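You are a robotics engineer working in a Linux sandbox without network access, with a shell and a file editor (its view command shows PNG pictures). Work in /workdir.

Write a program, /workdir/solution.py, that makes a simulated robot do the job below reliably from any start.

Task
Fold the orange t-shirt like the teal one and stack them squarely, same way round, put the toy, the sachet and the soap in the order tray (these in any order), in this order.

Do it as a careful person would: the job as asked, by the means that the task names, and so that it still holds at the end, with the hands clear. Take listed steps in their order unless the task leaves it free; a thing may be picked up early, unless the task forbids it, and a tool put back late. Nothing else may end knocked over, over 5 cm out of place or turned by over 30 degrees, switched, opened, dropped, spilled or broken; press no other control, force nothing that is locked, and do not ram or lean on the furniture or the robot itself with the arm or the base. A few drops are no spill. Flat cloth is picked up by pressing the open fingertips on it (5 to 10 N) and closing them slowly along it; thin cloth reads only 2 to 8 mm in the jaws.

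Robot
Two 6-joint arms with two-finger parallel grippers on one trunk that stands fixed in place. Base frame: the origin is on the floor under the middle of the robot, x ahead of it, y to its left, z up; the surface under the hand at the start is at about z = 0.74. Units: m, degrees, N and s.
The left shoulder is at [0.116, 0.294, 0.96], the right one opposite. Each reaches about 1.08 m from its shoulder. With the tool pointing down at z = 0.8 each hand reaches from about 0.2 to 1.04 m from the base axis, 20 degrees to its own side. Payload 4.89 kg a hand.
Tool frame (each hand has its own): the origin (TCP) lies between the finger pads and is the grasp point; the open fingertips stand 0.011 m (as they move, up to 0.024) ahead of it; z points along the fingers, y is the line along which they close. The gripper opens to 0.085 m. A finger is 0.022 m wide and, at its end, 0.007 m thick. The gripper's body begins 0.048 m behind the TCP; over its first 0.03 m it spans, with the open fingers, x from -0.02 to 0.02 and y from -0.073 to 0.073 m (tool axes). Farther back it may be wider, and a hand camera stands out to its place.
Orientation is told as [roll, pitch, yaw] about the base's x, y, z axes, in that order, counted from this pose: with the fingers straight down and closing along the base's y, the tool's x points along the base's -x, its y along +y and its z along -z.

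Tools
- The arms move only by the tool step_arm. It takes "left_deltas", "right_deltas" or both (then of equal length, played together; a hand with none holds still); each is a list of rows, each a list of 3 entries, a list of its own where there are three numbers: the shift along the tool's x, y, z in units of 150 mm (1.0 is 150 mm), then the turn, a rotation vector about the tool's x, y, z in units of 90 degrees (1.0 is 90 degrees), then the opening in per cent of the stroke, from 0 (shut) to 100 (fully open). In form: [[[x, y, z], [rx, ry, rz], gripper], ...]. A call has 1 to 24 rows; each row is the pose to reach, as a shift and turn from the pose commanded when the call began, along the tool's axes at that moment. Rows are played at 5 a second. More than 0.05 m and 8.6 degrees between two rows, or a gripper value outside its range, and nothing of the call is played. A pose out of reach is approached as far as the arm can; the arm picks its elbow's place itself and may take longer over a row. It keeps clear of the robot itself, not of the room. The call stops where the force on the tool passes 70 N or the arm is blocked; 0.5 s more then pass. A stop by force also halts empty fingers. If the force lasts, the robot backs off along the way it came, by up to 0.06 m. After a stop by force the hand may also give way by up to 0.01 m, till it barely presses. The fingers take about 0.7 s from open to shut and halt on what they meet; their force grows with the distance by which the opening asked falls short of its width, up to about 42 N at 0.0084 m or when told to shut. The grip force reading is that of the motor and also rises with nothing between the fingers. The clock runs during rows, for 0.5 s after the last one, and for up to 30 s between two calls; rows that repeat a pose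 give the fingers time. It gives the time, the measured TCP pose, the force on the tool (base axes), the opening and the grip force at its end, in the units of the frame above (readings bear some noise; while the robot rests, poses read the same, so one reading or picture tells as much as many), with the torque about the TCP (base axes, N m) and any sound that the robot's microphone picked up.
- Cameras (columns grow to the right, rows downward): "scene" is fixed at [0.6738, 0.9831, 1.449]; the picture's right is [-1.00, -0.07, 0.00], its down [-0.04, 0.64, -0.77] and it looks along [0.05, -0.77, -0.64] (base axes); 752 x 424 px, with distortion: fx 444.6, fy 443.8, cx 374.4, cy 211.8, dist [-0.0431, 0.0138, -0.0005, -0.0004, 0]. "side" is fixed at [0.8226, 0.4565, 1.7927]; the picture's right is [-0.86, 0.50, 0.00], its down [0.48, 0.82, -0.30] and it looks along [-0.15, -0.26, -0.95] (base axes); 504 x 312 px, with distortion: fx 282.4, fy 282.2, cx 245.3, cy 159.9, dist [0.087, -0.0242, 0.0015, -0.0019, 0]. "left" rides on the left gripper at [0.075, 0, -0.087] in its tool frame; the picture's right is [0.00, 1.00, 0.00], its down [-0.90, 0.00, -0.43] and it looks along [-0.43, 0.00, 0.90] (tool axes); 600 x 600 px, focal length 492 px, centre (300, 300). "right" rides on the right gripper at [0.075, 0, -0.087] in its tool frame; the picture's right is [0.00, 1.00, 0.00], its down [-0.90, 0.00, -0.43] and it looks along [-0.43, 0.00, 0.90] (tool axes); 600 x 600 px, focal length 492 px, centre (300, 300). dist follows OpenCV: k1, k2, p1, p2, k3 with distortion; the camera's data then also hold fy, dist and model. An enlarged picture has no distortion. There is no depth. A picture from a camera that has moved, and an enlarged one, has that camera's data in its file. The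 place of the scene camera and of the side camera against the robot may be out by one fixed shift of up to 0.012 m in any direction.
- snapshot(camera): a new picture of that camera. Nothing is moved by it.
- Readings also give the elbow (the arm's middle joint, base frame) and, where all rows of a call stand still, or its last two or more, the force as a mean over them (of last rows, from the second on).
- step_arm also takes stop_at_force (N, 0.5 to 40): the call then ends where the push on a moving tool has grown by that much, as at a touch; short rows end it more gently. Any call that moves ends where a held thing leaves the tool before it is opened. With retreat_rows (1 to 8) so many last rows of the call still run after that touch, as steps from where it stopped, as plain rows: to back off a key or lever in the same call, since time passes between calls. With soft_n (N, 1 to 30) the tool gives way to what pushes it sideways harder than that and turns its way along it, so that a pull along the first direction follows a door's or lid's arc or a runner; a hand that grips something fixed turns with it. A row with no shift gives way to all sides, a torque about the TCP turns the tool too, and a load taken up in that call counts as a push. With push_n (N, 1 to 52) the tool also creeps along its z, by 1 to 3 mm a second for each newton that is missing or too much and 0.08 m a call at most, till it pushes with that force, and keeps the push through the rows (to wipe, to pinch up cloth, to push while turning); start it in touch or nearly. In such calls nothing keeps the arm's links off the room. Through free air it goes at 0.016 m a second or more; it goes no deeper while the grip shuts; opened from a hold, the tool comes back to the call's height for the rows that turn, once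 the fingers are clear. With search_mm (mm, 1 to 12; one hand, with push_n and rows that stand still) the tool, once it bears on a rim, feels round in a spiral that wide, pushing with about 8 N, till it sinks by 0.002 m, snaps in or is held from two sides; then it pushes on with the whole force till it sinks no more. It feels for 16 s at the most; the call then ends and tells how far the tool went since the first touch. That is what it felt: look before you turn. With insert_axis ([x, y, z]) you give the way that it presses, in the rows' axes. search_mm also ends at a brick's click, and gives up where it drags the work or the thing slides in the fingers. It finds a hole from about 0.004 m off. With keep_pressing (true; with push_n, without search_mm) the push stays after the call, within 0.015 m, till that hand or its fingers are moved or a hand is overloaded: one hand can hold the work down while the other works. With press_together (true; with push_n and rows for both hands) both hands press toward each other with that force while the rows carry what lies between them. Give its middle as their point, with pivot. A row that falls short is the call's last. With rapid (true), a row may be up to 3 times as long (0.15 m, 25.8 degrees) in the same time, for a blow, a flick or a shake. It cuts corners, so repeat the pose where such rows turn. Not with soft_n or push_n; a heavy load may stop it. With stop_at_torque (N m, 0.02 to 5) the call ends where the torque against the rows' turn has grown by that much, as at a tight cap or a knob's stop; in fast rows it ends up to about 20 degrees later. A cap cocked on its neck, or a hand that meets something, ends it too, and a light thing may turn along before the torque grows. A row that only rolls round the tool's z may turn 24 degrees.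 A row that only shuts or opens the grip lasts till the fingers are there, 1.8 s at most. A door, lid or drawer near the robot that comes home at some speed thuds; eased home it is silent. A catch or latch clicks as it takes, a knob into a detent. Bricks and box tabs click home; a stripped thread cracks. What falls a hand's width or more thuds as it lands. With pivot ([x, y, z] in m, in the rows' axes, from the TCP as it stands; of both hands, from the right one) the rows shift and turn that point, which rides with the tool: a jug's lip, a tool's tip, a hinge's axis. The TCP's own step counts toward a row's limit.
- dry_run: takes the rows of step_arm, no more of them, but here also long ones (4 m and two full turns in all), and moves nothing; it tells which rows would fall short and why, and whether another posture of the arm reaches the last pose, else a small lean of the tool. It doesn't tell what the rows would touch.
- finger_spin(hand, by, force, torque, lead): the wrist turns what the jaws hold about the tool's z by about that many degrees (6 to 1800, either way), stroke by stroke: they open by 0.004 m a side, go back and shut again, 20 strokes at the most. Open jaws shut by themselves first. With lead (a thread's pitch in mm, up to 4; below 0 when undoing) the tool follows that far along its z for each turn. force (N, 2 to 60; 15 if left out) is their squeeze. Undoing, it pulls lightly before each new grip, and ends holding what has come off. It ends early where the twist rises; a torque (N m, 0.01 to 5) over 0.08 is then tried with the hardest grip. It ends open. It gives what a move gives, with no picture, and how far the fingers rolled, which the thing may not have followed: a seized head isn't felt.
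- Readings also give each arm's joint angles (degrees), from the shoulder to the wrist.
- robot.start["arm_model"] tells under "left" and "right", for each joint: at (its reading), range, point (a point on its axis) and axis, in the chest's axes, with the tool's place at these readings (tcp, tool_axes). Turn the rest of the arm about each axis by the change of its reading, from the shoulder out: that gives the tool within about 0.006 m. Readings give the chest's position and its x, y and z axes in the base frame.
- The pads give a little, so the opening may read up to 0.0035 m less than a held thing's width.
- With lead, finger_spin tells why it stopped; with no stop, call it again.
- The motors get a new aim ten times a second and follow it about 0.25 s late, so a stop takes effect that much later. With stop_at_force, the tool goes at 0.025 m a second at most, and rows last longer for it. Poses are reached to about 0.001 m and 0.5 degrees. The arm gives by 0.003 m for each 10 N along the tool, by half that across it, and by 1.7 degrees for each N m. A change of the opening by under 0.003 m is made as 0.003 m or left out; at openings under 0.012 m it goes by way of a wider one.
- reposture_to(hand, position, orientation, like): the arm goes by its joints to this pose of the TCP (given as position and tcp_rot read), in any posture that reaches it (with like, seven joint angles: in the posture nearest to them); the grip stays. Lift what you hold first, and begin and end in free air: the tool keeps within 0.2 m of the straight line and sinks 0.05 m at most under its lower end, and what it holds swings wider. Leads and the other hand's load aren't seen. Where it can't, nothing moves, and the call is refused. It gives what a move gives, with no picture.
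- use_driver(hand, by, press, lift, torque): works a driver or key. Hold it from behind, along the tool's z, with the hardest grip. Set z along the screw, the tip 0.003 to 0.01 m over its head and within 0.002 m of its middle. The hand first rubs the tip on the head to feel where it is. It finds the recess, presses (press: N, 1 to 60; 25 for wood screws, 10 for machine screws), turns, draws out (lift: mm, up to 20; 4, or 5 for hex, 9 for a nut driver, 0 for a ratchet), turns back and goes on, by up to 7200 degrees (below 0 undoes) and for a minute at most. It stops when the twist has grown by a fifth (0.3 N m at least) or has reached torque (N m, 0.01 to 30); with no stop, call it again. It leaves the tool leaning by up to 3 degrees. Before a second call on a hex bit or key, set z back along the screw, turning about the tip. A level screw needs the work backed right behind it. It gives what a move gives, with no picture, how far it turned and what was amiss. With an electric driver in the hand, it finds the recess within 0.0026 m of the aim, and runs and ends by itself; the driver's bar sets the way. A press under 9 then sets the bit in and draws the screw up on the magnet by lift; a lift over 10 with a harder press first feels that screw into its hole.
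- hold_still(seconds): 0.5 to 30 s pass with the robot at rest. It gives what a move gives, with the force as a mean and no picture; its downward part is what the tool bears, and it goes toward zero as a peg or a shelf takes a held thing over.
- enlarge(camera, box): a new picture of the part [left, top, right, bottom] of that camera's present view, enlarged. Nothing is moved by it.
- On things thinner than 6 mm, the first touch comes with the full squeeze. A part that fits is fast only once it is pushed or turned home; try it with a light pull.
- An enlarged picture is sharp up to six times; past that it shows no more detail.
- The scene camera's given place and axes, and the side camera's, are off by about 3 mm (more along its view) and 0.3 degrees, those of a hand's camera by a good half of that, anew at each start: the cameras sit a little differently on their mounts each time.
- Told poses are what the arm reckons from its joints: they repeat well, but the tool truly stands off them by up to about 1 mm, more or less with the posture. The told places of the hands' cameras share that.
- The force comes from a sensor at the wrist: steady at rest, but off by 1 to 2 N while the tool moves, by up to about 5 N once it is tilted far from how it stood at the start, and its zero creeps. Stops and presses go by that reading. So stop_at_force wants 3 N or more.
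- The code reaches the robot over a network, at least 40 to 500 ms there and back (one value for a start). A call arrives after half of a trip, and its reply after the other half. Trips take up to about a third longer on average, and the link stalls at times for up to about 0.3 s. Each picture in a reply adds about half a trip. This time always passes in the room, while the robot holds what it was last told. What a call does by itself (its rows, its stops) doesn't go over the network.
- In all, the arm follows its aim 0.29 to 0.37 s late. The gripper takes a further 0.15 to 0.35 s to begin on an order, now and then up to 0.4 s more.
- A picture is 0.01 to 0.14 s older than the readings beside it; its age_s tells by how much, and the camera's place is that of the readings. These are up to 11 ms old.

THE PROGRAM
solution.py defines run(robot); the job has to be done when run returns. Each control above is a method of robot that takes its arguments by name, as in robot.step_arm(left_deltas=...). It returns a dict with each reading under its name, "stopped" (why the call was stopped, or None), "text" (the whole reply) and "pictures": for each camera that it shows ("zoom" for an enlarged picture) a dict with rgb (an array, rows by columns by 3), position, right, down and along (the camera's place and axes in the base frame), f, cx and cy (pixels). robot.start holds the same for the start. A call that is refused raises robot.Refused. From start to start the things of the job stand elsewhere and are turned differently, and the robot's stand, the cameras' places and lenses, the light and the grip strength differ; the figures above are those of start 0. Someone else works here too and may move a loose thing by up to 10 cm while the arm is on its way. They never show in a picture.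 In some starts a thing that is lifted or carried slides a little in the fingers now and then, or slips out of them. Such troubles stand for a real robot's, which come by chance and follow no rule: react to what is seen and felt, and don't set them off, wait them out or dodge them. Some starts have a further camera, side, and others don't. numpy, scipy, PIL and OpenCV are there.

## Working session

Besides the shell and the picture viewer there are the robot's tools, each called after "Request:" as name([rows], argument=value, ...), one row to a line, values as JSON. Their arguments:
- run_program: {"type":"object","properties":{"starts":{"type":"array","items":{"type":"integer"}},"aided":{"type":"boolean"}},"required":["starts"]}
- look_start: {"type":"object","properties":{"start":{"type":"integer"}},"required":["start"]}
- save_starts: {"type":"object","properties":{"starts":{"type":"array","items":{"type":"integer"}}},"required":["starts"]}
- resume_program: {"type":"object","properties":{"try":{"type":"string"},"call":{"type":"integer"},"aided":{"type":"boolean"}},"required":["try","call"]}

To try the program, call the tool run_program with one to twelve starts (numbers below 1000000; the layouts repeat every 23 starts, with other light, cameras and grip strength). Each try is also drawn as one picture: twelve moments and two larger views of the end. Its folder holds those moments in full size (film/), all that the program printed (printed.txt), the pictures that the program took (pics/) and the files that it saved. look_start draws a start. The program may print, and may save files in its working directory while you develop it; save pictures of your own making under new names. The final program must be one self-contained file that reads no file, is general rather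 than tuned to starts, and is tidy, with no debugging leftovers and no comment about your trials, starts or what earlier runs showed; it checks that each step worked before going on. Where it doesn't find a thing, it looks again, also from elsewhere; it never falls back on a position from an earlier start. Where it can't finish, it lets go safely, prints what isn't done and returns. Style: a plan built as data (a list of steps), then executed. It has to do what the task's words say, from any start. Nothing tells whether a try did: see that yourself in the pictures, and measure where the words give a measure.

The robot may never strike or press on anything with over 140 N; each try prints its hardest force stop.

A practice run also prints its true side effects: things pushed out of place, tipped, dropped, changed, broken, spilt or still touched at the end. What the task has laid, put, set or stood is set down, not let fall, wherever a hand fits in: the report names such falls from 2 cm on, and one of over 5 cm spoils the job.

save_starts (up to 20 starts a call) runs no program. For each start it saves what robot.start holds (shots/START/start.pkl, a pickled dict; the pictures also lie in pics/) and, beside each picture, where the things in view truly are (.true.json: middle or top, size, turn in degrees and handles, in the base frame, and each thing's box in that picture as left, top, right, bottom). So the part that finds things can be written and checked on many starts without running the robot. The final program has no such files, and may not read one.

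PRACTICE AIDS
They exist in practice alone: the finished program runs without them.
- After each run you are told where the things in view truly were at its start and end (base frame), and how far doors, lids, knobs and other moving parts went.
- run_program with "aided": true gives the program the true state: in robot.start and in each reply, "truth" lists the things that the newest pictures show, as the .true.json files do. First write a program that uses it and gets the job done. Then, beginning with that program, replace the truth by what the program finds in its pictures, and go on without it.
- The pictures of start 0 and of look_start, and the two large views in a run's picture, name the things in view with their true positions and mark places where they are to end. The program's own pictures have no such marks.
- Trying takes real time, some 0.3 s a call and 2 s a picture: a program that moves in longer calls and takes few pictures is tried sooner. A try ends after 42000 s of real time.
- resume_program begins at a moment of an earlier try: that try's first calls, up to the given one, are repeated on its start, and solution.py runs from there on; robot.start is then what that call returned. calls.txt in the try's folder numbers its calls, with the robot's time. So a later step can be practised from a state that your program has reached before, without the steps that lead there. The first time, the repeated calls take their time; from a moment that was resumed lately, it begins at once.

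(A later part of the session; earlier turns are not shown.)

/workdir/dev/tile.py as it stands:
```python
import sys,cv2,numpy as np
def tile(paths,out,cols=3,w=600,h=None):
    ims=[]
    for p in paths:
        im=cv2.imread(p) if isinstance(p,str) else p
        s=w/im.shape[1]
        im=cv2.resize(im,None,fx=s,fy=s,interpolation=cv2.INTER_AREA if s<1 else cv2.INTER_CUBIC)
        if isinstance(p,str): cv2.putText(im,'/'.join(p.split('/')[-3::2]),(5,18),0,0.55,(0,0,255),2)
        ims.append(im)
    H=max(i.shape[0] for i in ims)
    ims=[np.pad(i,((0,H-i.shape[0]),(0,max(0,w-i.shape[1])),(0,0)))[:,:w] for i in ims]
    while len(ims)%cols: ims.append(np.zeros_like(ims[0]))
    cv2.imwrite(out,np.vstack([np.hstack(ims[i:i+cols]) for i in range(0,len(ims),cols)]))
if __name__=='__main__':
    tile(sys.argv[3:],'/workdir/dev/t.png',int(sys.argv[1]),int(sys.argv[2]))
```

```bash
cd /workdir; for s in 0 2 5 8 10; do echo "== $s"; grep -E '^\[[0-9]+\] [0-9]+r' runs/009_start$s/log.txt | sed -E 's/ real=[0-9]+//; s/\[[-0-9.,]+\] \[[-0-9,]+\] //g' | grep -E 'w0.00' | head -${N:-9} | cut -c1-150; done; grep -h 'w0.00' runs/009_start*/log.txt | grep -E '\] 4r' | grep -oE 'F\[[-0-9.,]+\] w0.00[0-9]+ g[0-9.]+' | sed -E 's/F\[.*,([-0-9.]+)\] w/\1 /; s/g//' | awk '{printf "%s/%s/%s ", $1,$2*1000,$3}'
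```

```text
== 0
[13] 4r t=21.2 l F[-1.0,0.9,2.8] w0.004 g41.9 | r F[1.2,1.4,7.1] w0.0057 g6.3  
[14] 17r t=25.4 l F[0.6,0.8,-0.4] w0.0036 g41.6 | r F[0.2,0.3,-0.8] w0.0021 g41.8  
[15] 5r t=30.8 l F[-0.5,-2.5,-0.3] w0.0036 g41.6 | r F[0.3,3.0,-0.2] w0.0021 g42.0 STOP stopped in row 3 (left hand): the force on the tool changed by
[16] 15r t=34.5 l F[-0.6,-0.4,0.4] w0.0036 g42.2 | r F[-2.1,2.0,5.1] w0.0021 g42.2  
[24] 4r t=50.7 l F[-0.4,0.1,4.8] w0.004 g7.3 | r F[0.4,0.0,0.0] w0.0023 g41.8  
[25] 21r t=52.3 l F[-0.7,0.9,-0.5] w0.004 g8.0 | r F[0.6,0.1,-0.6] w0.0023 g41.9  ['left hand out of reach,approached as far as the arm can: row 4 (ro
[26] 14r t=54.1 l F[0.0,0.5,0.0] w0.004 g7.8 | r F[1.1,-0.1,-0.4] w0.0023 g41.4  ['left hand out of reach,approached as far as the arm can: row 5 (row
[35] 4r t=72.4 l F[0.2,0.0,4.3] w0.0036 g13.8 | r F[0.1,1.2,2.3] w0.0036 g42.2  
[36] 18r t=77.0 l F[-0.2,1.0,0.2] w0.0036 g13.1 | r F[0.3,0.2,-0.3] w0.0036 g42.0  
== 2
[15] 4r t=22.1 l F[0.2,-0.5,1.4] w0.0044 g6.3 | r F[1.2,1.5,12.9] w0.0057 g13.3  
[16] 17r t=26.3 l F[0.3,-0.1,-0.8] w0.0044 g6.0 | r F[0.5,1.1,-0.7] w0.0032 g7.7  
[17] 5r t=32.8 l F[0.2,0.6,-0.9] w0.0044 g5.5 | r F[0.2,-0.2,-0.1] w0.0 g0.1 STOP stopped in row 4 (left hand): the force on the tool changed by as mu
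[19] 20r t=39.6 l F[0.6,0.1,0.8] w0.0044 g5.7  
[27] 4r t=57.5 l F[-0.3,-0.4,5.6] w0.008 g5.0 | r F[0.4,0.5,0.6] w0.0027 g19.7  
[28] 24r t=63.2 l F[0.1,-0.4,-0.8] w0.004 g19.6 | r F[0.3,-0.1,-0.6] w0.0027 g20.0  
[29] 4r t=68.4 l F[0.2,-2.6,-0.2] w0.004 g19.7 | r F[0.2,2.6,-0.4] w0.0027 g19.7 STOP stopped in row 4 (left hand): the force on the tool changed by a
[30] 15r t=73.2 l F[-0.2,-0.9,-0.1] w0.004 g19.7 | r F[0.2,1.0,0.2] w0.0027 g19.9  
[38] 4r t=89.7 l F[-0.2,-0.5,3.9] w0.0032 g7.4 | r F[0.3,0.6,3.0] w0.0053 g2.6  
== 5
[15] 4r t=22.7 l F[-0.2,-0.2,2.7] w0.0056 g4.7 | r F[0.7,-0.1,7.7] w0.0048 g5.4  
[16] 17r t=27.9 l F[-0.5,0.1,-0.3] w0.0052 g4.1 | r F[0.2,0.2,0.0] w0.0023 g24.6  
[17] 5r t=34.3 l F[0.6,-2.8,0.0] w0.0052 g3.2 | r F[-0.4,2.8,-0.3] w0.0023 g24.4 STOP stopped in row 4 (left hand): the force on the tool changed by a
[18] 15r t=38.1 l F[-0.6,-2.0,0.4] w0.0052 g3.9 | r F[-0.5,1.6,0.5] w0.0023 g24.8  
[26] 4r t=50.6 l F[-0.1,0.2,4.4] w0.0032 g25.6 | r F[-0.5,-0.4,5.0] w0.0023 g24.7  
[27] 21r t=55.6 l F[1.0,-0.4,-0.8] w0.0032 g24.7 | r F[0.0,0.1,-0.3] w0.0023 g24.9  
[28] 5r t=61.3 l F[0.0,-2.4,-1.0] w0.0032 g24.9 | r F[0.1,2.7,-0.1] w0.0023 g24.8 STOP stopped in row 4 (right hand): the force on the tool changed by
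[29] 15r t=65.0 l F[-0.4,-1.6,0.0] w0.0032 g25.0 | r F[-0.5,1.8,0.5] w0.0023 g25.0  
[37] 4r t=81.6 l F[0.1,0.0,4.4] w0.0044 g3.8 | r F[0.7,-0.1,5.4] w0.0032 g23.9  
== 8
[13] 4r t=22.1 l F[-0.3,-0.3,2.5] w0.0061 g2.5 | r F[0.3,2.0,10.2] w0.0082 g4.2  
[14] 17r t=24.2 l F[0.2,-0.2,-0.1] w0.0054 g2.8 | r F[-0.2,1.1,0.3] w0.0 g12.9 STOP stopped in row 6 (right hand): the held thing left the tool; the c
[16] 24r t=32.3 l F[-0.1,0.3,1.0] w0.0041 g25.6  
[26] 4r t=55.0 l F[-0.2,0.8,9.2] w0.0048 g6.5 | r F[-0.3,0.0,1.1] w0.0027 g25.8  
[27] 18r t=59.4 l F[-0.1,-0.2,-0.9] w0.0037 g4.3 | r F[0.0,1.0,-0.7] w0.0027 g25.7  
[28] 3r t=62.3 l F[0.5,-3.9,0.3] w0.0024 g24.9 | r F[-0.5,4.0,-0.5] w0.0027 g25.8 STOP stopped in row 2 (right hand): the force on the tool changed by
[29] 15r t=66.1 l F[-0.8,-0.9,0.8] w0.0024 g25.5 | r F[-0.9,2.0,0.7] w0.0027 g25.9  
[37] 4r t=82.3 l F[0.7,-0.2,3.7] w0.0051 g3.1 | r F[-0.2,0.6,0.9] w0.0031 g25.6  
[38] 20r t=87.2 l F[0.4,-0.4,0.1] w0.0037 g26.0 | r F[0.4,0.5,-0.7] w0.0031 g25.9  
== 10
[14] 4r t=23.2 l F[0.4,-0.6,3.2] w0.0032 g33.0 | r F[-0.6,1.0,4.7] w0.006 g5.2  
[15] 18r t=27.7 l F[0.2,0.6,-0.3] w0.0032 g33.1 | r F[0.3,-0.4,-0.8] w0.0028 g32.8  
[16] 5r t=33.5 l F[-0.1,-1.4,-0.3] w0.0032 g32.5 | r F[0.5,1.9,0.5] w0.0028 g32.7 STOP stopped in row 4 (left hand): the force on the tool changed by 
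[17] 15r t=37.4 l F[0.3,-1.5,0.4] w0.0032 g32.7 | r F[-0.8,0.6,2.3] w0.0028 g32.7  
[26] 4r t=56.8 l F[0.4,0.0,4.3] w0.0044 g5.2 | r F[-1.0,-0.6,1.4] w0.002 g32.6  
[27] 22r t=62.1 l F[0.1,-0.4,0.2] w0.004 g5.2 | r F[-0.7,0.8,-0.2] w0.002 g32.4  
[28] 4r t=64.8 l F[0.5,-3.2,0.4] w0.004 g5.5 | r F[0.8,3.1,0.3] w0.002 g33.1 STOP stopped in row 2 (left hand): the force on the tool changed by as mu
[29] 16r t=69.0 l F[0.1,-1.5,0.1] w0.004 g4.7 | r F[-0.8,0.6,-0.4] w0.002 g32.4  
[38] 4r t=85.0 l F[0.7,-1.4,4.1] w0.0028 g32.6 | r F[-0.6,-0.6,5.0] w0.0032 g32.8  
2.8/4/41.9 7.1/5.7/6.3 4.8/4/7.3 0.0/2.3/41.8 4.3/3.6/13.8 2.3/3.6/42.2 -0.4/3.6/13.4 -0.8/3.6/41.8 4.7/4.8/7.9 2.9/3.2/41.6 6.0/3.2/41.6 3.1/2.7/42.4 5.7/2.7/42.0 7.1/4/42.0 18.6/6.3/30.5 13.0/4.8/9.4 2.4/3.2/44.0 7.5/4/14.9 3.4/3.6/10.1 4.2/2.8/44.0 4.1/3.2/43.4 4.3/3.2/43.9 7.1/2.8/44.3 4.8/3.2/43.8 3.2/3.2/33.0 4.7/6/5.2 4.3/4.4/5.2 1.4/2/32.6 0.4/4/5.5 0.3/2/33.1 4.1/2.8/32.6 5.0/3.2/32.8 3.3/4/33.0 4.0/5.6/3.9 2.6/3.6/32.8 4.6/2.8/32.7 3.9/4.1/6.9 4.5/2.8/32.9 0.1/4.1/6.4 -0.3/2.8/32.7 2.6/3.2/33.2 3.3/3.2/32.9 4.8/3.6/33.7 5.8/2.8/29.7 2.0/3.2/32.5 10.2/4.3/33.0 13.4/4.1/32.9 8.4/3.2/32.9 1.4/4.4/6.3 12.9/5.7/13.3 5.6/8/5.0 0.6/2.7/19.7 -0.2/4/19.7 -0.4/2.7/19.7 3.9/3.2/7.4 3.0/5.3/2.6 2.8/4/3.2 4.9/4.4/3.0 -1.4/2.3/19.8 13.5/2.7/13.8 1.9/4.8/2.3 3.0/3.5/38.0 9.0/3.2/17.0 4.5/3.2/37.6 -0.9/3.2/38.1 -0.1/3.2/37.8 0.1/2.7/38.1 4.6/4/6.1 3.1/4/37.3 -0.6/4/5.4 0.1/3.5/37.4 8.3/4.5/37.8 3.6/2.5/37.3 4.7/2.7/37.9 2.6/3.5/7.0 -0.2/2.7/37.5 -0.8/3.5/7.1 2.7/3.3/43.7 9.1/6.9/7.6 2.7/5.6/4.7 7.7/4.8/5.4 4.4/3.2/25.6 5.0/2.3/24.7 4.4/4.4/3.8 5.4/3.2/23.9 -0.5/3.2/24.7 0.0/3.2/24.4 4.7/1.6/24.7 2.8/2.9/25.0 4.5/2.9/24.4 2.6/3.6/24.6 5.6/2.3/25.1 8.8/3.6/24.6 14.4/9.2/24.7 22.4/8.8/24.7 1.5/3.6/31.7 10.2/7.2/28.3 4.0/3.6/31.8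 5.7/2.1/31.8 3.5/2.7/31.7 4.4/3.3/31.6 2.5/3.6/31.5 7.2/3.3/31.8 9.7/6.3/12.6 8.6/7.2/19.6 3.1/3.2/43.8 10.1/3.2/43.3 5.2/3.2/44.4 3.0/3.2/44.0 -0.1/2.8/43.9 -0.2/3.2/44.0 5.3/3.2/43.9 5.6/4.4/4.6 5.2/2.8/43.6 5.4/2.4/44.3 6.0/4/44.2 4.8/4/44.0 2.5/6.1/2.5 10.2/8.2/4.2 9.2/4.8/6.5 1.1/2.7/25.8 3.7/5.1/3.1 0.9/3.1/25.6 -0.4/3.7/25.7 -0.3/3.1/25.3 4.4/6.1/4.0 5.1/4.8/7.8 5.8/4.4/6.4 3.5/2/26.1 -0.1/4.1/5.8 0.0/2/25.9 0.7/3/32.4 13.4/4.9/21.5 2.8/2.7/32.6 0.5/2.7/32.9 -0.4/2.7/32.6 -0.7/2.7/32.8 2.3/3/33.9 5.2/5.3/4.5 5.3/3/33.0 5.7/2.3/32.3 0.7/3.4/32.5 9.4/4.6/32.8 18.8/4.9/33.3 13.6/7.2/25.2 
```

```bash
cd /workdir; python3 - <<'E'
import sys,glob; sys.path.insert(0,'dev')
import cv2,numpy as np
from tile import tile
from scipy import ndimage
ims=[]
def crop(f,r=75):
    im=cv2.imread(f); hsv=cv2.cvtColor(im,cv2.COLOR_BGR2HSV); m=(hsv[...,0]>6)&(hsv[...,0]<17)&(hsv[...,1]>130)
    m=ndimage.binary_opening(m); l,n=ndimage.label(m)
    if n==0: return np.zeros((360,360,3),np.uint8)
    k=1+np.argmax(np.bincount(l.ravel())[1:]); y,x=np.nonzero(l==k); cy,cx=int((y.min()+y.max())/2),int((x.min()+x.max())/2)
    r=max(r,int(max(np.ptp(x),np.ptp(y))*0.65)); im=cv2.copyMakeBorder(im,300,300,300,300,0)
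    o=cv2.resize(im[cy+300-r:cy+300+r,cx+300-r:cx+300+r],(360,360),interpolation=cv2.INTER_CUBIC); cv2.putText(o,f.split('/')[1][4:]+f[-14:-10],(4,16),0,.5,(0,0,255),1); return o
for s in (5,0,9,11):
    for f in sorted(glob.glob(f'runs/009_start{s}/pics/*_scene.png'))[1:][-5:]: ims.append(crop(f))
tile(ims,'dev/t.png',5,340)
E
sed -n '/STEP stack/,$p' runs/009_start11/log.txt | grep -v snapshot | cut -c1-200 | sed -n '5,16p'
```

```text
STACK [[0.848, 0.102], [0.713, 0.12]] [-8, -8] turn 99.906 length 0.236
[67] 6r t=134.3 real=5 l [0.846,0.085,0.836] [0,0,-8] F[0.0,0.2,0.1] w0.0472 g0.1  
[68] 7r t=136.7 real=5 r [0.703,0.105,0.835] [0,-20,-8] F[0.0,-0.4,0.4] w0.0472 g0.1  
   TRUTH [[0.784, 0.123, 0.763], [0.687, 0.061, 0.763], [0.765, 0.037, 0.756], [0.679, 0.03, 0.75]] neck [0.772, 0.1, 0.742] open 0.24 top 0.789
[71] 4r t=139.9 real=121 l [0.846,0.084,0.772] [0,0,-8] F[-0.8,-3.5,13.4] w0.0041 g32.9 | r [0.705,0.106,0.771] [0,-20,-8] F[0.5,-0.6,8.4] w0.0032 g32.9  
[72] 9r t=142.5 real=147 l [0.822,-0.06,0.984] [-3,-7,-8] F[0.0,-0.4,-0.4] w0.0041 g32.4 | r [0.679,-0.049,0.986] [21,-24,-13] F[0.7,-0.1,0.1] w0.0028 g32.6  
   TRUTH [[0.778, -0.078, 0.942], [0.67, -0.066, 0.947], [0.756, -0.046, 0.888], [0.658, -0.052, 0.886]] neck [0.671, -0.015, 0.914] open 0.13 top 0.988
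[74] 18r t=147.3 real=184 l [0.447,0.432,1.036] [0,0,92] F[0.3,-0.5,-0.3] w0.0036 g32.7 | r [0.448,0.289,1.035] [-12,-21,94] F[-0.2,-0.4,0.4] w0.0028 g33.3  
   TRUTH [[0.475, 0.392, 0.997], [0.485, 0.284, 1.006], [0.455, 0.365, 0.934], [0.466, 0.264, 0.929]] neck [0.438, 0.271, 0.957] open 0.12 top 1.042
[76] 13r t=150.9 real=153 l [0.659,0.441,0.814] [4,0,92] F[-0.3,0.5,1.4] w0.0036 g32.7 | r [0.655,0.298,0.815] [-17,-18,95] F[-4.8,0.9,9.5] w0.0028 g32.6  
   TRUTH [[0.662, 0.395, 0.783], [0.686, 0.301, 0.796], [0.59, 0.377, 0.79], [0.592, 0.273, 0.806]] neck [0.623, 0.274, 0.805] open 0.22 top 0.842
[78] 1r t=153.7 real=108 l [0.659,0.441,0.813] [4,0,92] F[0.4,-0.6,-0.1] w0.0472 g0.1 | r [0.655,0.298,0.817] [-17,-18,95] F[1.1,-0.2,3.0] w0.0476 g0.0  
```

View /workdir/dev/t.png

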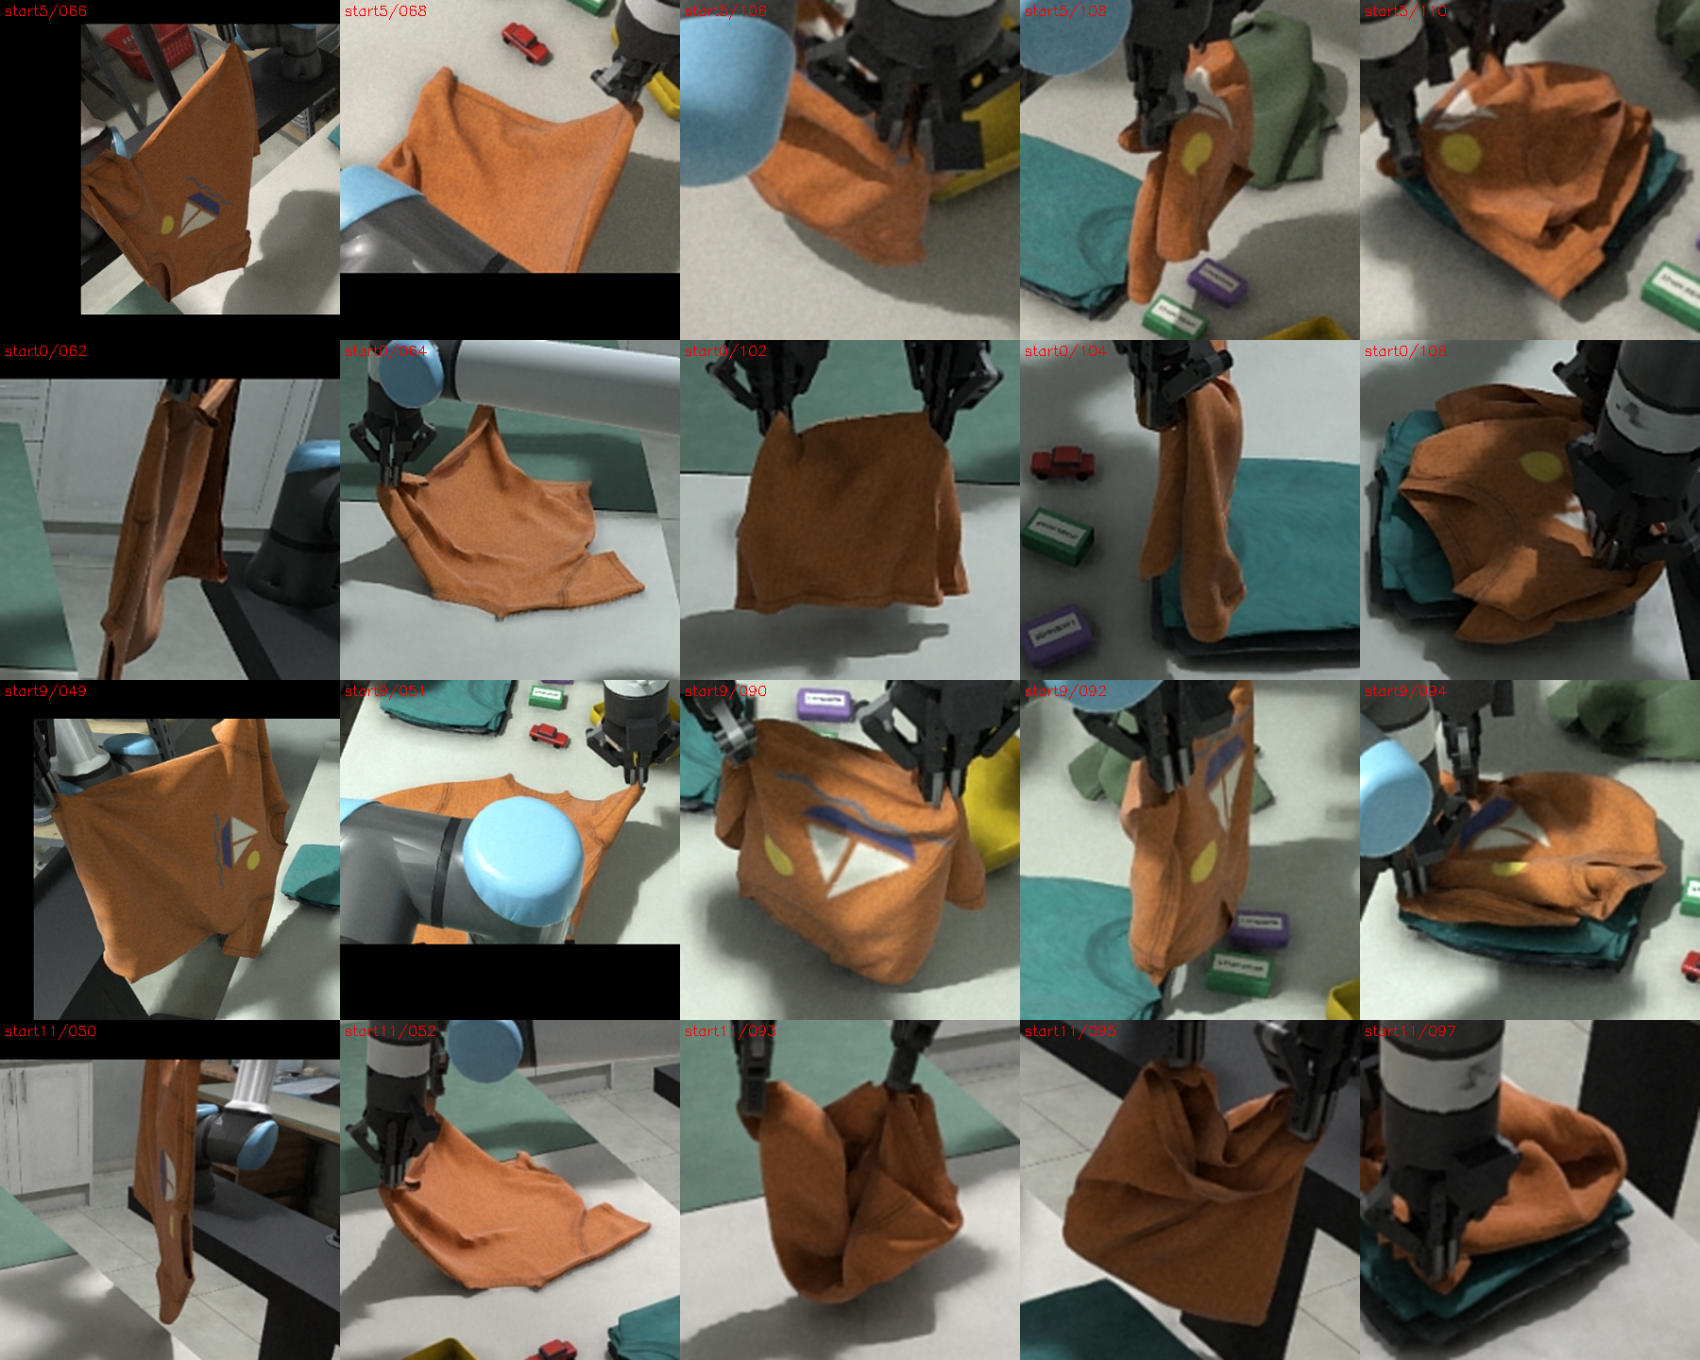

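```bash
cd /workdir; ls; wc -l src/* dev/*.py; cat src/a_core.py
```

```text
__pycache__
dev
pics
runs
shots
solution.py
src
start0
   286 src/a_core.py
    66 src/b_boxes.py
   141 src/b_cloth.py
   135 src/c_hands.py
    51 src/d_eyes.py
   205 src/e_open.py
   166 src/f_fold.py
   133 src/g_things.py
    15 dev/big.py
    36 dev/devkit.py
    50 dev/e1.py
    78 dev/e2.py
   153 dev/e3.py
    24 dev/e4.py
    29 dev/e5.py
     9 dev/kin.py
    93 dev/lib0.py
    16 dev/looks.py
    13 dev/m3.py
    11 dev/m3b.py
    64 dev/m5.py
    48 dev/mock.py
    10 dev/mont.py
    16 dev/mont2.py
    11 dev/t1.py
     8 dev/t2.py
    20 dev/t3.py
    17 dev/t4.py
    14 dev/t5.py
    13 dev/t6.py
    15 dev/tile.py
    33 dev/vis0.py
    14 dev/vt.py
  1993 total
import itertools
import math

import cv2
import numpy as np
from scipy import ndimage, optimize
from scipy.spatial.transform import Rotation

HANDS = ("left", "right")
SIDE = {"left": 1.0, "right": -1.0}
OTHER = {"left": "right", "right": "left"}
DOWN = np.diag([-1.0, 1.0, -1.0])
UP = np.array([0.0, 0.0, 1.0])
TABLE = 0.74
STROKE = 0.085
MAX_STRETCH = 0.808


class Trouble(Exception):
    """A step could not be done."""


# ---------------------------------------------------------------- geometry

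def vec(*values):
    return np.array(values, float)


def at(xy, z):
    return vec(xy[0], xy[1], z)


def unit(v):
    return np.asarray(v, float) / max(np.linalg.norm(v), 1e-9)


def way(degrees):
    return vec(math.cos(math.radians(degrees)), math.sin(math.radians(degrees)))


def bearing(v):
    return math.degrees(math.atan2(v[1], v[0]))


def wrap(degrees, period=360.0):
    return (degrees + period / 2) % period - period / 2


def across(v):
    return vec(-v[1], v[0])


def tool(yaw=0.0, lean=0.0, toward=None):
    """Tool axes: fingers down, turned by yaw, then tipped by lean toward a bearing."""
    axis = at(-across(way(yaw if toward is None else toward)), 0.0)
    turn = Rotation.from_rotvec(axis * lean, degrees=True) * Rotation.from_euler("z", yaw, degrees=True)
    return turn.as_matrix() @ DOWN


def tips_ahead(opening):
    """How far the fingertips stand ahead of the TCP at an opening given in per cent."""
    swing = 0.0376 - STROKE * (1 - opening / 100) / 2
    return math.sqrt(0.0571 ** 2 - swing ** 2) - 0.0325


def shoulder(hand):
    return vec(0.06, 0.42 * SIDE[hand], 0.96)


def arm_shape(hand, position, axes):
    """Shoulder-to-wrist distance, distance from the wrist's singularity, and last joint's angle."""
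    wrist = position - 0.242 * axes[:, 2] - shoulder(hand)
    radius = max(math.hypot(wrist[0], wrist[1]), 0.135)
    plane = way(bearing(wrist) + SIDE[hand] * math.degrees(math.asin(0.134 / radius)))
    link = np.cross(axes[:, 2], at(across(plane), 0.0))
    joint = wrist - 0.1 * unit(link)
    roll = math.degrees(math.atan2(link @ axes[:, 1], -link @ axes[:, 0]))
    return math.hypot(joint[:2] @ plane, joint[2]), np.linalg.norm(link), roll


def reaches(hand, position, axes):
    stretch, clear, roll = arm_shape(hand, position, axes)
    return 0.2 < stretch <= MAX_STRETCH and clear > 0.5 and abs(roll) < 165


def outward(hand, position):
    return bearing(position[:2] - shoulder(hand)[:2])


def tcp_over(tips, axes, opening):
    """TCP position that puts the lowest edge of the fingertips at a given point's height."""
    return tips - tips_ahead(opening) * axes[:, 2] + 0.009 * abs(axes[2, 0]) * UP


def wrist_turn(hand, start, goal):
    """Rotation vector from one pose to another, the way round that the wrist allows."""
    turn = Rotation.from_matrix(start[1].T @ goal[1]).as_rotvec()
    roll = arm_shape(hand, goal[0], goal[1])[2] - arm_shape(hand, start[0], start[1])[2]
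    if abs(turn[2]) > 0.5 and abs(roll - math.degrees(turn[2])) > 180:
        return turn - 2 * math.pi * unit(turn)
    return turn


def bulk(hand, position, axes, opening):
    """Balls (centres, radii) that cover a gripper, its camera and the wrist behind it."""
    half = STROKE * opening / 200
    balls = np.array([(0, s * y, z, r) for s in (1, -1) for y, z, r in
                      ((half + 0.004, 0.008, 0.014), (half + 0.02, -0.028, 0.02), (0.05, -0.063, 0.026))] +
                     [(0.075, y, -0.1, 0.03) for y in (0.02, -0.02)] +
                     [(0, 0, -back, 0.045) for back in (0.1, 0.15, 0.2, 0.25)])
    centres = position + balls[:, :3] @ axes.T
    sideways = at(across(way(outward(hand, centres[-1]) + 9 * SIDE[hand])), 0.0)
    joint = centres[-1] - 0.1 * unit(np.cross(axes[:, 2], sideways))
    wrist = [joint + SIDE[hand] * shift * sideways for shift in (-0.02, 0.06, 0.13)]
    return np.vstack([centres, wrist]), np.append(balls[:, 3], [0.047] * 3)


def gap_between(left, right):
    """Free distance between the two hands at these poses."""
    (a, a_radius), (b, b_radius) = bulk("left", *left), bulk("right", *right)
    return np.min(np.linalg.norm(a[:, None] - b, axis=2) - a_radius[:, None] - b_radius)


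# ---------------------------------------------------------------- arms

class Arms:
    """Moves the two hands through base-frame waypoints (position, axes, opening)."""

    def __init__(self, robot):
        self.robot = robot
        self.position, self.axes, self.width, self.force = {}, {}, {}, {}
        self.read(robot.start)
        self.opening = {h: 0.0 if self.width[h] < 0.02 else min(100.0, 100 * self.width[h] / STROKE) for h in HANDS}

    def read(self, reply):
        self.reply = reply
        for h in HANDS:
            self.position[h] = np.array(reply[h + "_position"], float)
            self.axes[h] = Rotation.from_euler("xyz", reply[h + "_tcp_rot"], degrees=True).as_matrix() @ DOWN
            self.width[h] = reply[h + "_width"]
            self.force[h] = np.array(reply[h + "_contact_force"], float)

    def pose(self, hand):
        return self.position[hand], self.axes[hand], self.opening[hand]

    def row(self, hand, pose):
        own = self.axes[hand].T
        shift = own @ (pose[0] - self.position[hand]) / 0.15
        turn = Rotation.from_matrix(own @ pose[1]).as_rotvec(degrees=True) / 90
        return [shift.tolist(), turn.tolist(), float(np.clip(pose[2], 0, 100))]

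    def rows_through(self, routes, step, swing):
        """Poses row by row. The hands pass their waypoints together; a fourth entry asks for so many rows."""
        now = {h: self.pose(h) for h in routes}
        poses = {h: [] for h in routes}
        for k in range(max(map(len, routes.values()))):
            count, goal, turn = 1, {}, {}
            for h, route in routes.items():
                point = (tuple(route[k]) if k < len(route) else ()) + (None,) * 4
                goal[h] = tuple(old if new is None else new for old, new in zip(now[h], point))
                turn[h] = wrist_turn(h, now[h], goal[h])
                count = max(count, point[3] or 1, math.ceil(np.linalg.norm(goal[h][0] - now[h][0]) / step),
                            math.ceil(math.degrees(np.linalg.norm(turn[h])) / swing))
            for h in routes:
                for part in np.arange(1, count + 1) / count:
                    poses[h].append((now[h][0] + part * (goal[h][0] - now[h][0]),
                                     now[h][1] @ Rotation.from_rotvec(part * turn[h]).as_matrix(),
                                     now[h][2] + part * (goal[h][2] - now[h][2])))
            now = goal
        return poses

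    def move(self, routes, step=0.046, swing=7.8, **options):
        """Plays the routes; returns why the robot stopped early, or None."""
        poses = self.rows_through(routes, step, swing)
        if step > 0.046 or swing > 7.8:
            options["rapid"] = True
        total = len(next(iter(poses.values())))
        size = math.ceil(total / math.ceil(total / 24))
        for first in range(0, total, size):
            part = {h: rows[first:first + size] for h, rows in poses.items()}
            deltas = {h + "_deltas": [self.row(h, pose) for pose in rows] for h, rows in part.items()}
            self.read(self.robot.step_arm(**deltas, **options))
            if self.reply["stopped"]:
                return self.reply["stopped"]
            for h, rows in part.items():
                self.opening[h] = rows[-1][2]
            if any(np.linalg.norm(self.position[h] - rows[-1][0]) > 0.035 for h, rows in part.items()):
                return "the arm fell short"
        return None

    def hurry(self, routes):
        """Moves empty hands quickly through free air: together, or one after the other where they would meet."""
        orders = [[routes]]
        if len(routes) == 2:
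            poses = self.rows_through(routes, 0.05, 11.0)
            left, right = poses["left"], poses["right"]
            gaps = [min(gap_between(*pair) for pair in pairs) for pairs in (
                zip(left, right),
                [(p, self.pose("right")) for p in left] + [(left[-1], p) for p in right],
                [(self.pose("left"), p) for p in right] + [(p, right[-1]) for p in left])]
            orders += [[{h: routes[h]} for h in hands] for hands in (HANDS, HANDS[::-1])]
            orders = [orders[int(np.argmax(np.minimum(gaps, 0.02)))]]
        for part in orders[0]:
            why = self.move(part, step=0.10, swing=22.0)
            if why:
                return why
        return None

    def picture(self, camera):
        return self.robot.snapshot(camera=camera)["pictures"][camera]


# ---------------------------------------------------------------- pictures

def project(picture, points):
    """Pixel columns, rows and depths of base-frame points."""
    offset = np.asarray(points, np.float32) - picture["position"].astype(np.float32)
    depth = offset @ picture["along"].astype(np.float32)
    x, y = (offset @ picture[k].astype(np.float32) / np.maximum(depth, 1e-3) for k in ("right", "down"))
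    if "dist" in picture:
        k1, k2, p1, p2, k3 = picture["dist"]
        r2 = np.minimum(x * x + y * y, 2.0)
        gain = 1 + r2 * (k1 + r2 * (k2 + r2 * k3))
        x, y = (x * gain + 2 * p1 * x * y + p2 * (r2 + 2 * x * x), y * gain + p1 * (r2 + 2 * y * y) + 2 * p2 * x * y)
    return picture["cx"] + picture["f"] * x, picture["cy"] + picture.get("fy", picture["f"]) * y, depth


class Grid:
    """A level raster over the table: rows run along x, columns along y."""

    def __init__(self, low, high, cell):
        self.low, self.cell = vec(*low), cell
        self.shape = tuple(int((b - a) / cell) for a, b in zip(low, high))
        self.xy = (self.low + cell * np.stack(np.indices(self.shape), -1)).astype(np.float32)

    def index(self, points):
        return (np.asarray(points) - self.low) / self.cell

    def place(self, indices):
        return self.low + self.cell * np.asarray(indices, float)

    def view(self, picture, z, image=None):
        """The picture (or an image of its size) as it falls on the plane at height z, and where it covers."""
        image = picture["rgb"] if image is None else image
        u, v, depth = project(picture, np.dstack([self.xy, np.full(self.shape, z, np.float32)]))
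        seen = (depth > 0.02) & (u > 1) & (v > 1) & (u < image.shape[1] - 1) & (v < image.shape[0] - 1)
        u, v = (np.where(seen, c - 0.5, -9).astype(np.float32) for c in (u, v))
        return cv2.remap(image, u, v, cv2.INTER_LINEAR), seen


# Hue range in degrees, least saturation and least brightness (0 to 1).
COLOURS = {
    "orange": (13, 35, 0.42, 0.08),
    "teal": (160, 200, 0.33, 0.12),
    "toy": (-16, 10, 0.50, 0.12),
    "soap": (115, 160, 0.35, 0.12),
    "sachet": (245, 295, 0.25, 0.12),
    "tray": (39, 64, 0.50, 0.12),
}


def coloured(rgb, name):
    low, high, saturation, brightness = COLOURS[name]
    hsv = cv2.cvtColor(cv2.GaussianBlur(rgb.astype(np.float32) / 255, (0, 0), 0.8), cv2.COLOR_RGB2HSV)
    return ((hsv[..., 0] - low) % 360 <= high - low) & (hsv[..., 1] > saturation) & (hsv[..., 2] > brightness)


def disc(radius):
    size = 2 * max(1, int(round(radius))) + 1
    return cv2.getStructuringElement(cv2.MORPH_ELLIPSE, (size, size))


def morph(mask, operation, radius):
    return cv2.morphologyEx(mask.astype(np.uint8), operation, disc(radius)) > 0


def largest(mask):
    labels, count = ndimage.label(mask)
    if count == 0:
        return mask
    return labels == 1 + np.argmax(np.bincount(labels.ravel())[1:])


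def outline(grid, mask):
    contours, _ = cv2.findContours(mask.astype(np.uint8), cv2.RETR_EXTERNAL, cv2.CHAIN_APPROX_NONE)
    return grid.place(max(contours, key=len)[:, 0, ::-1])
```

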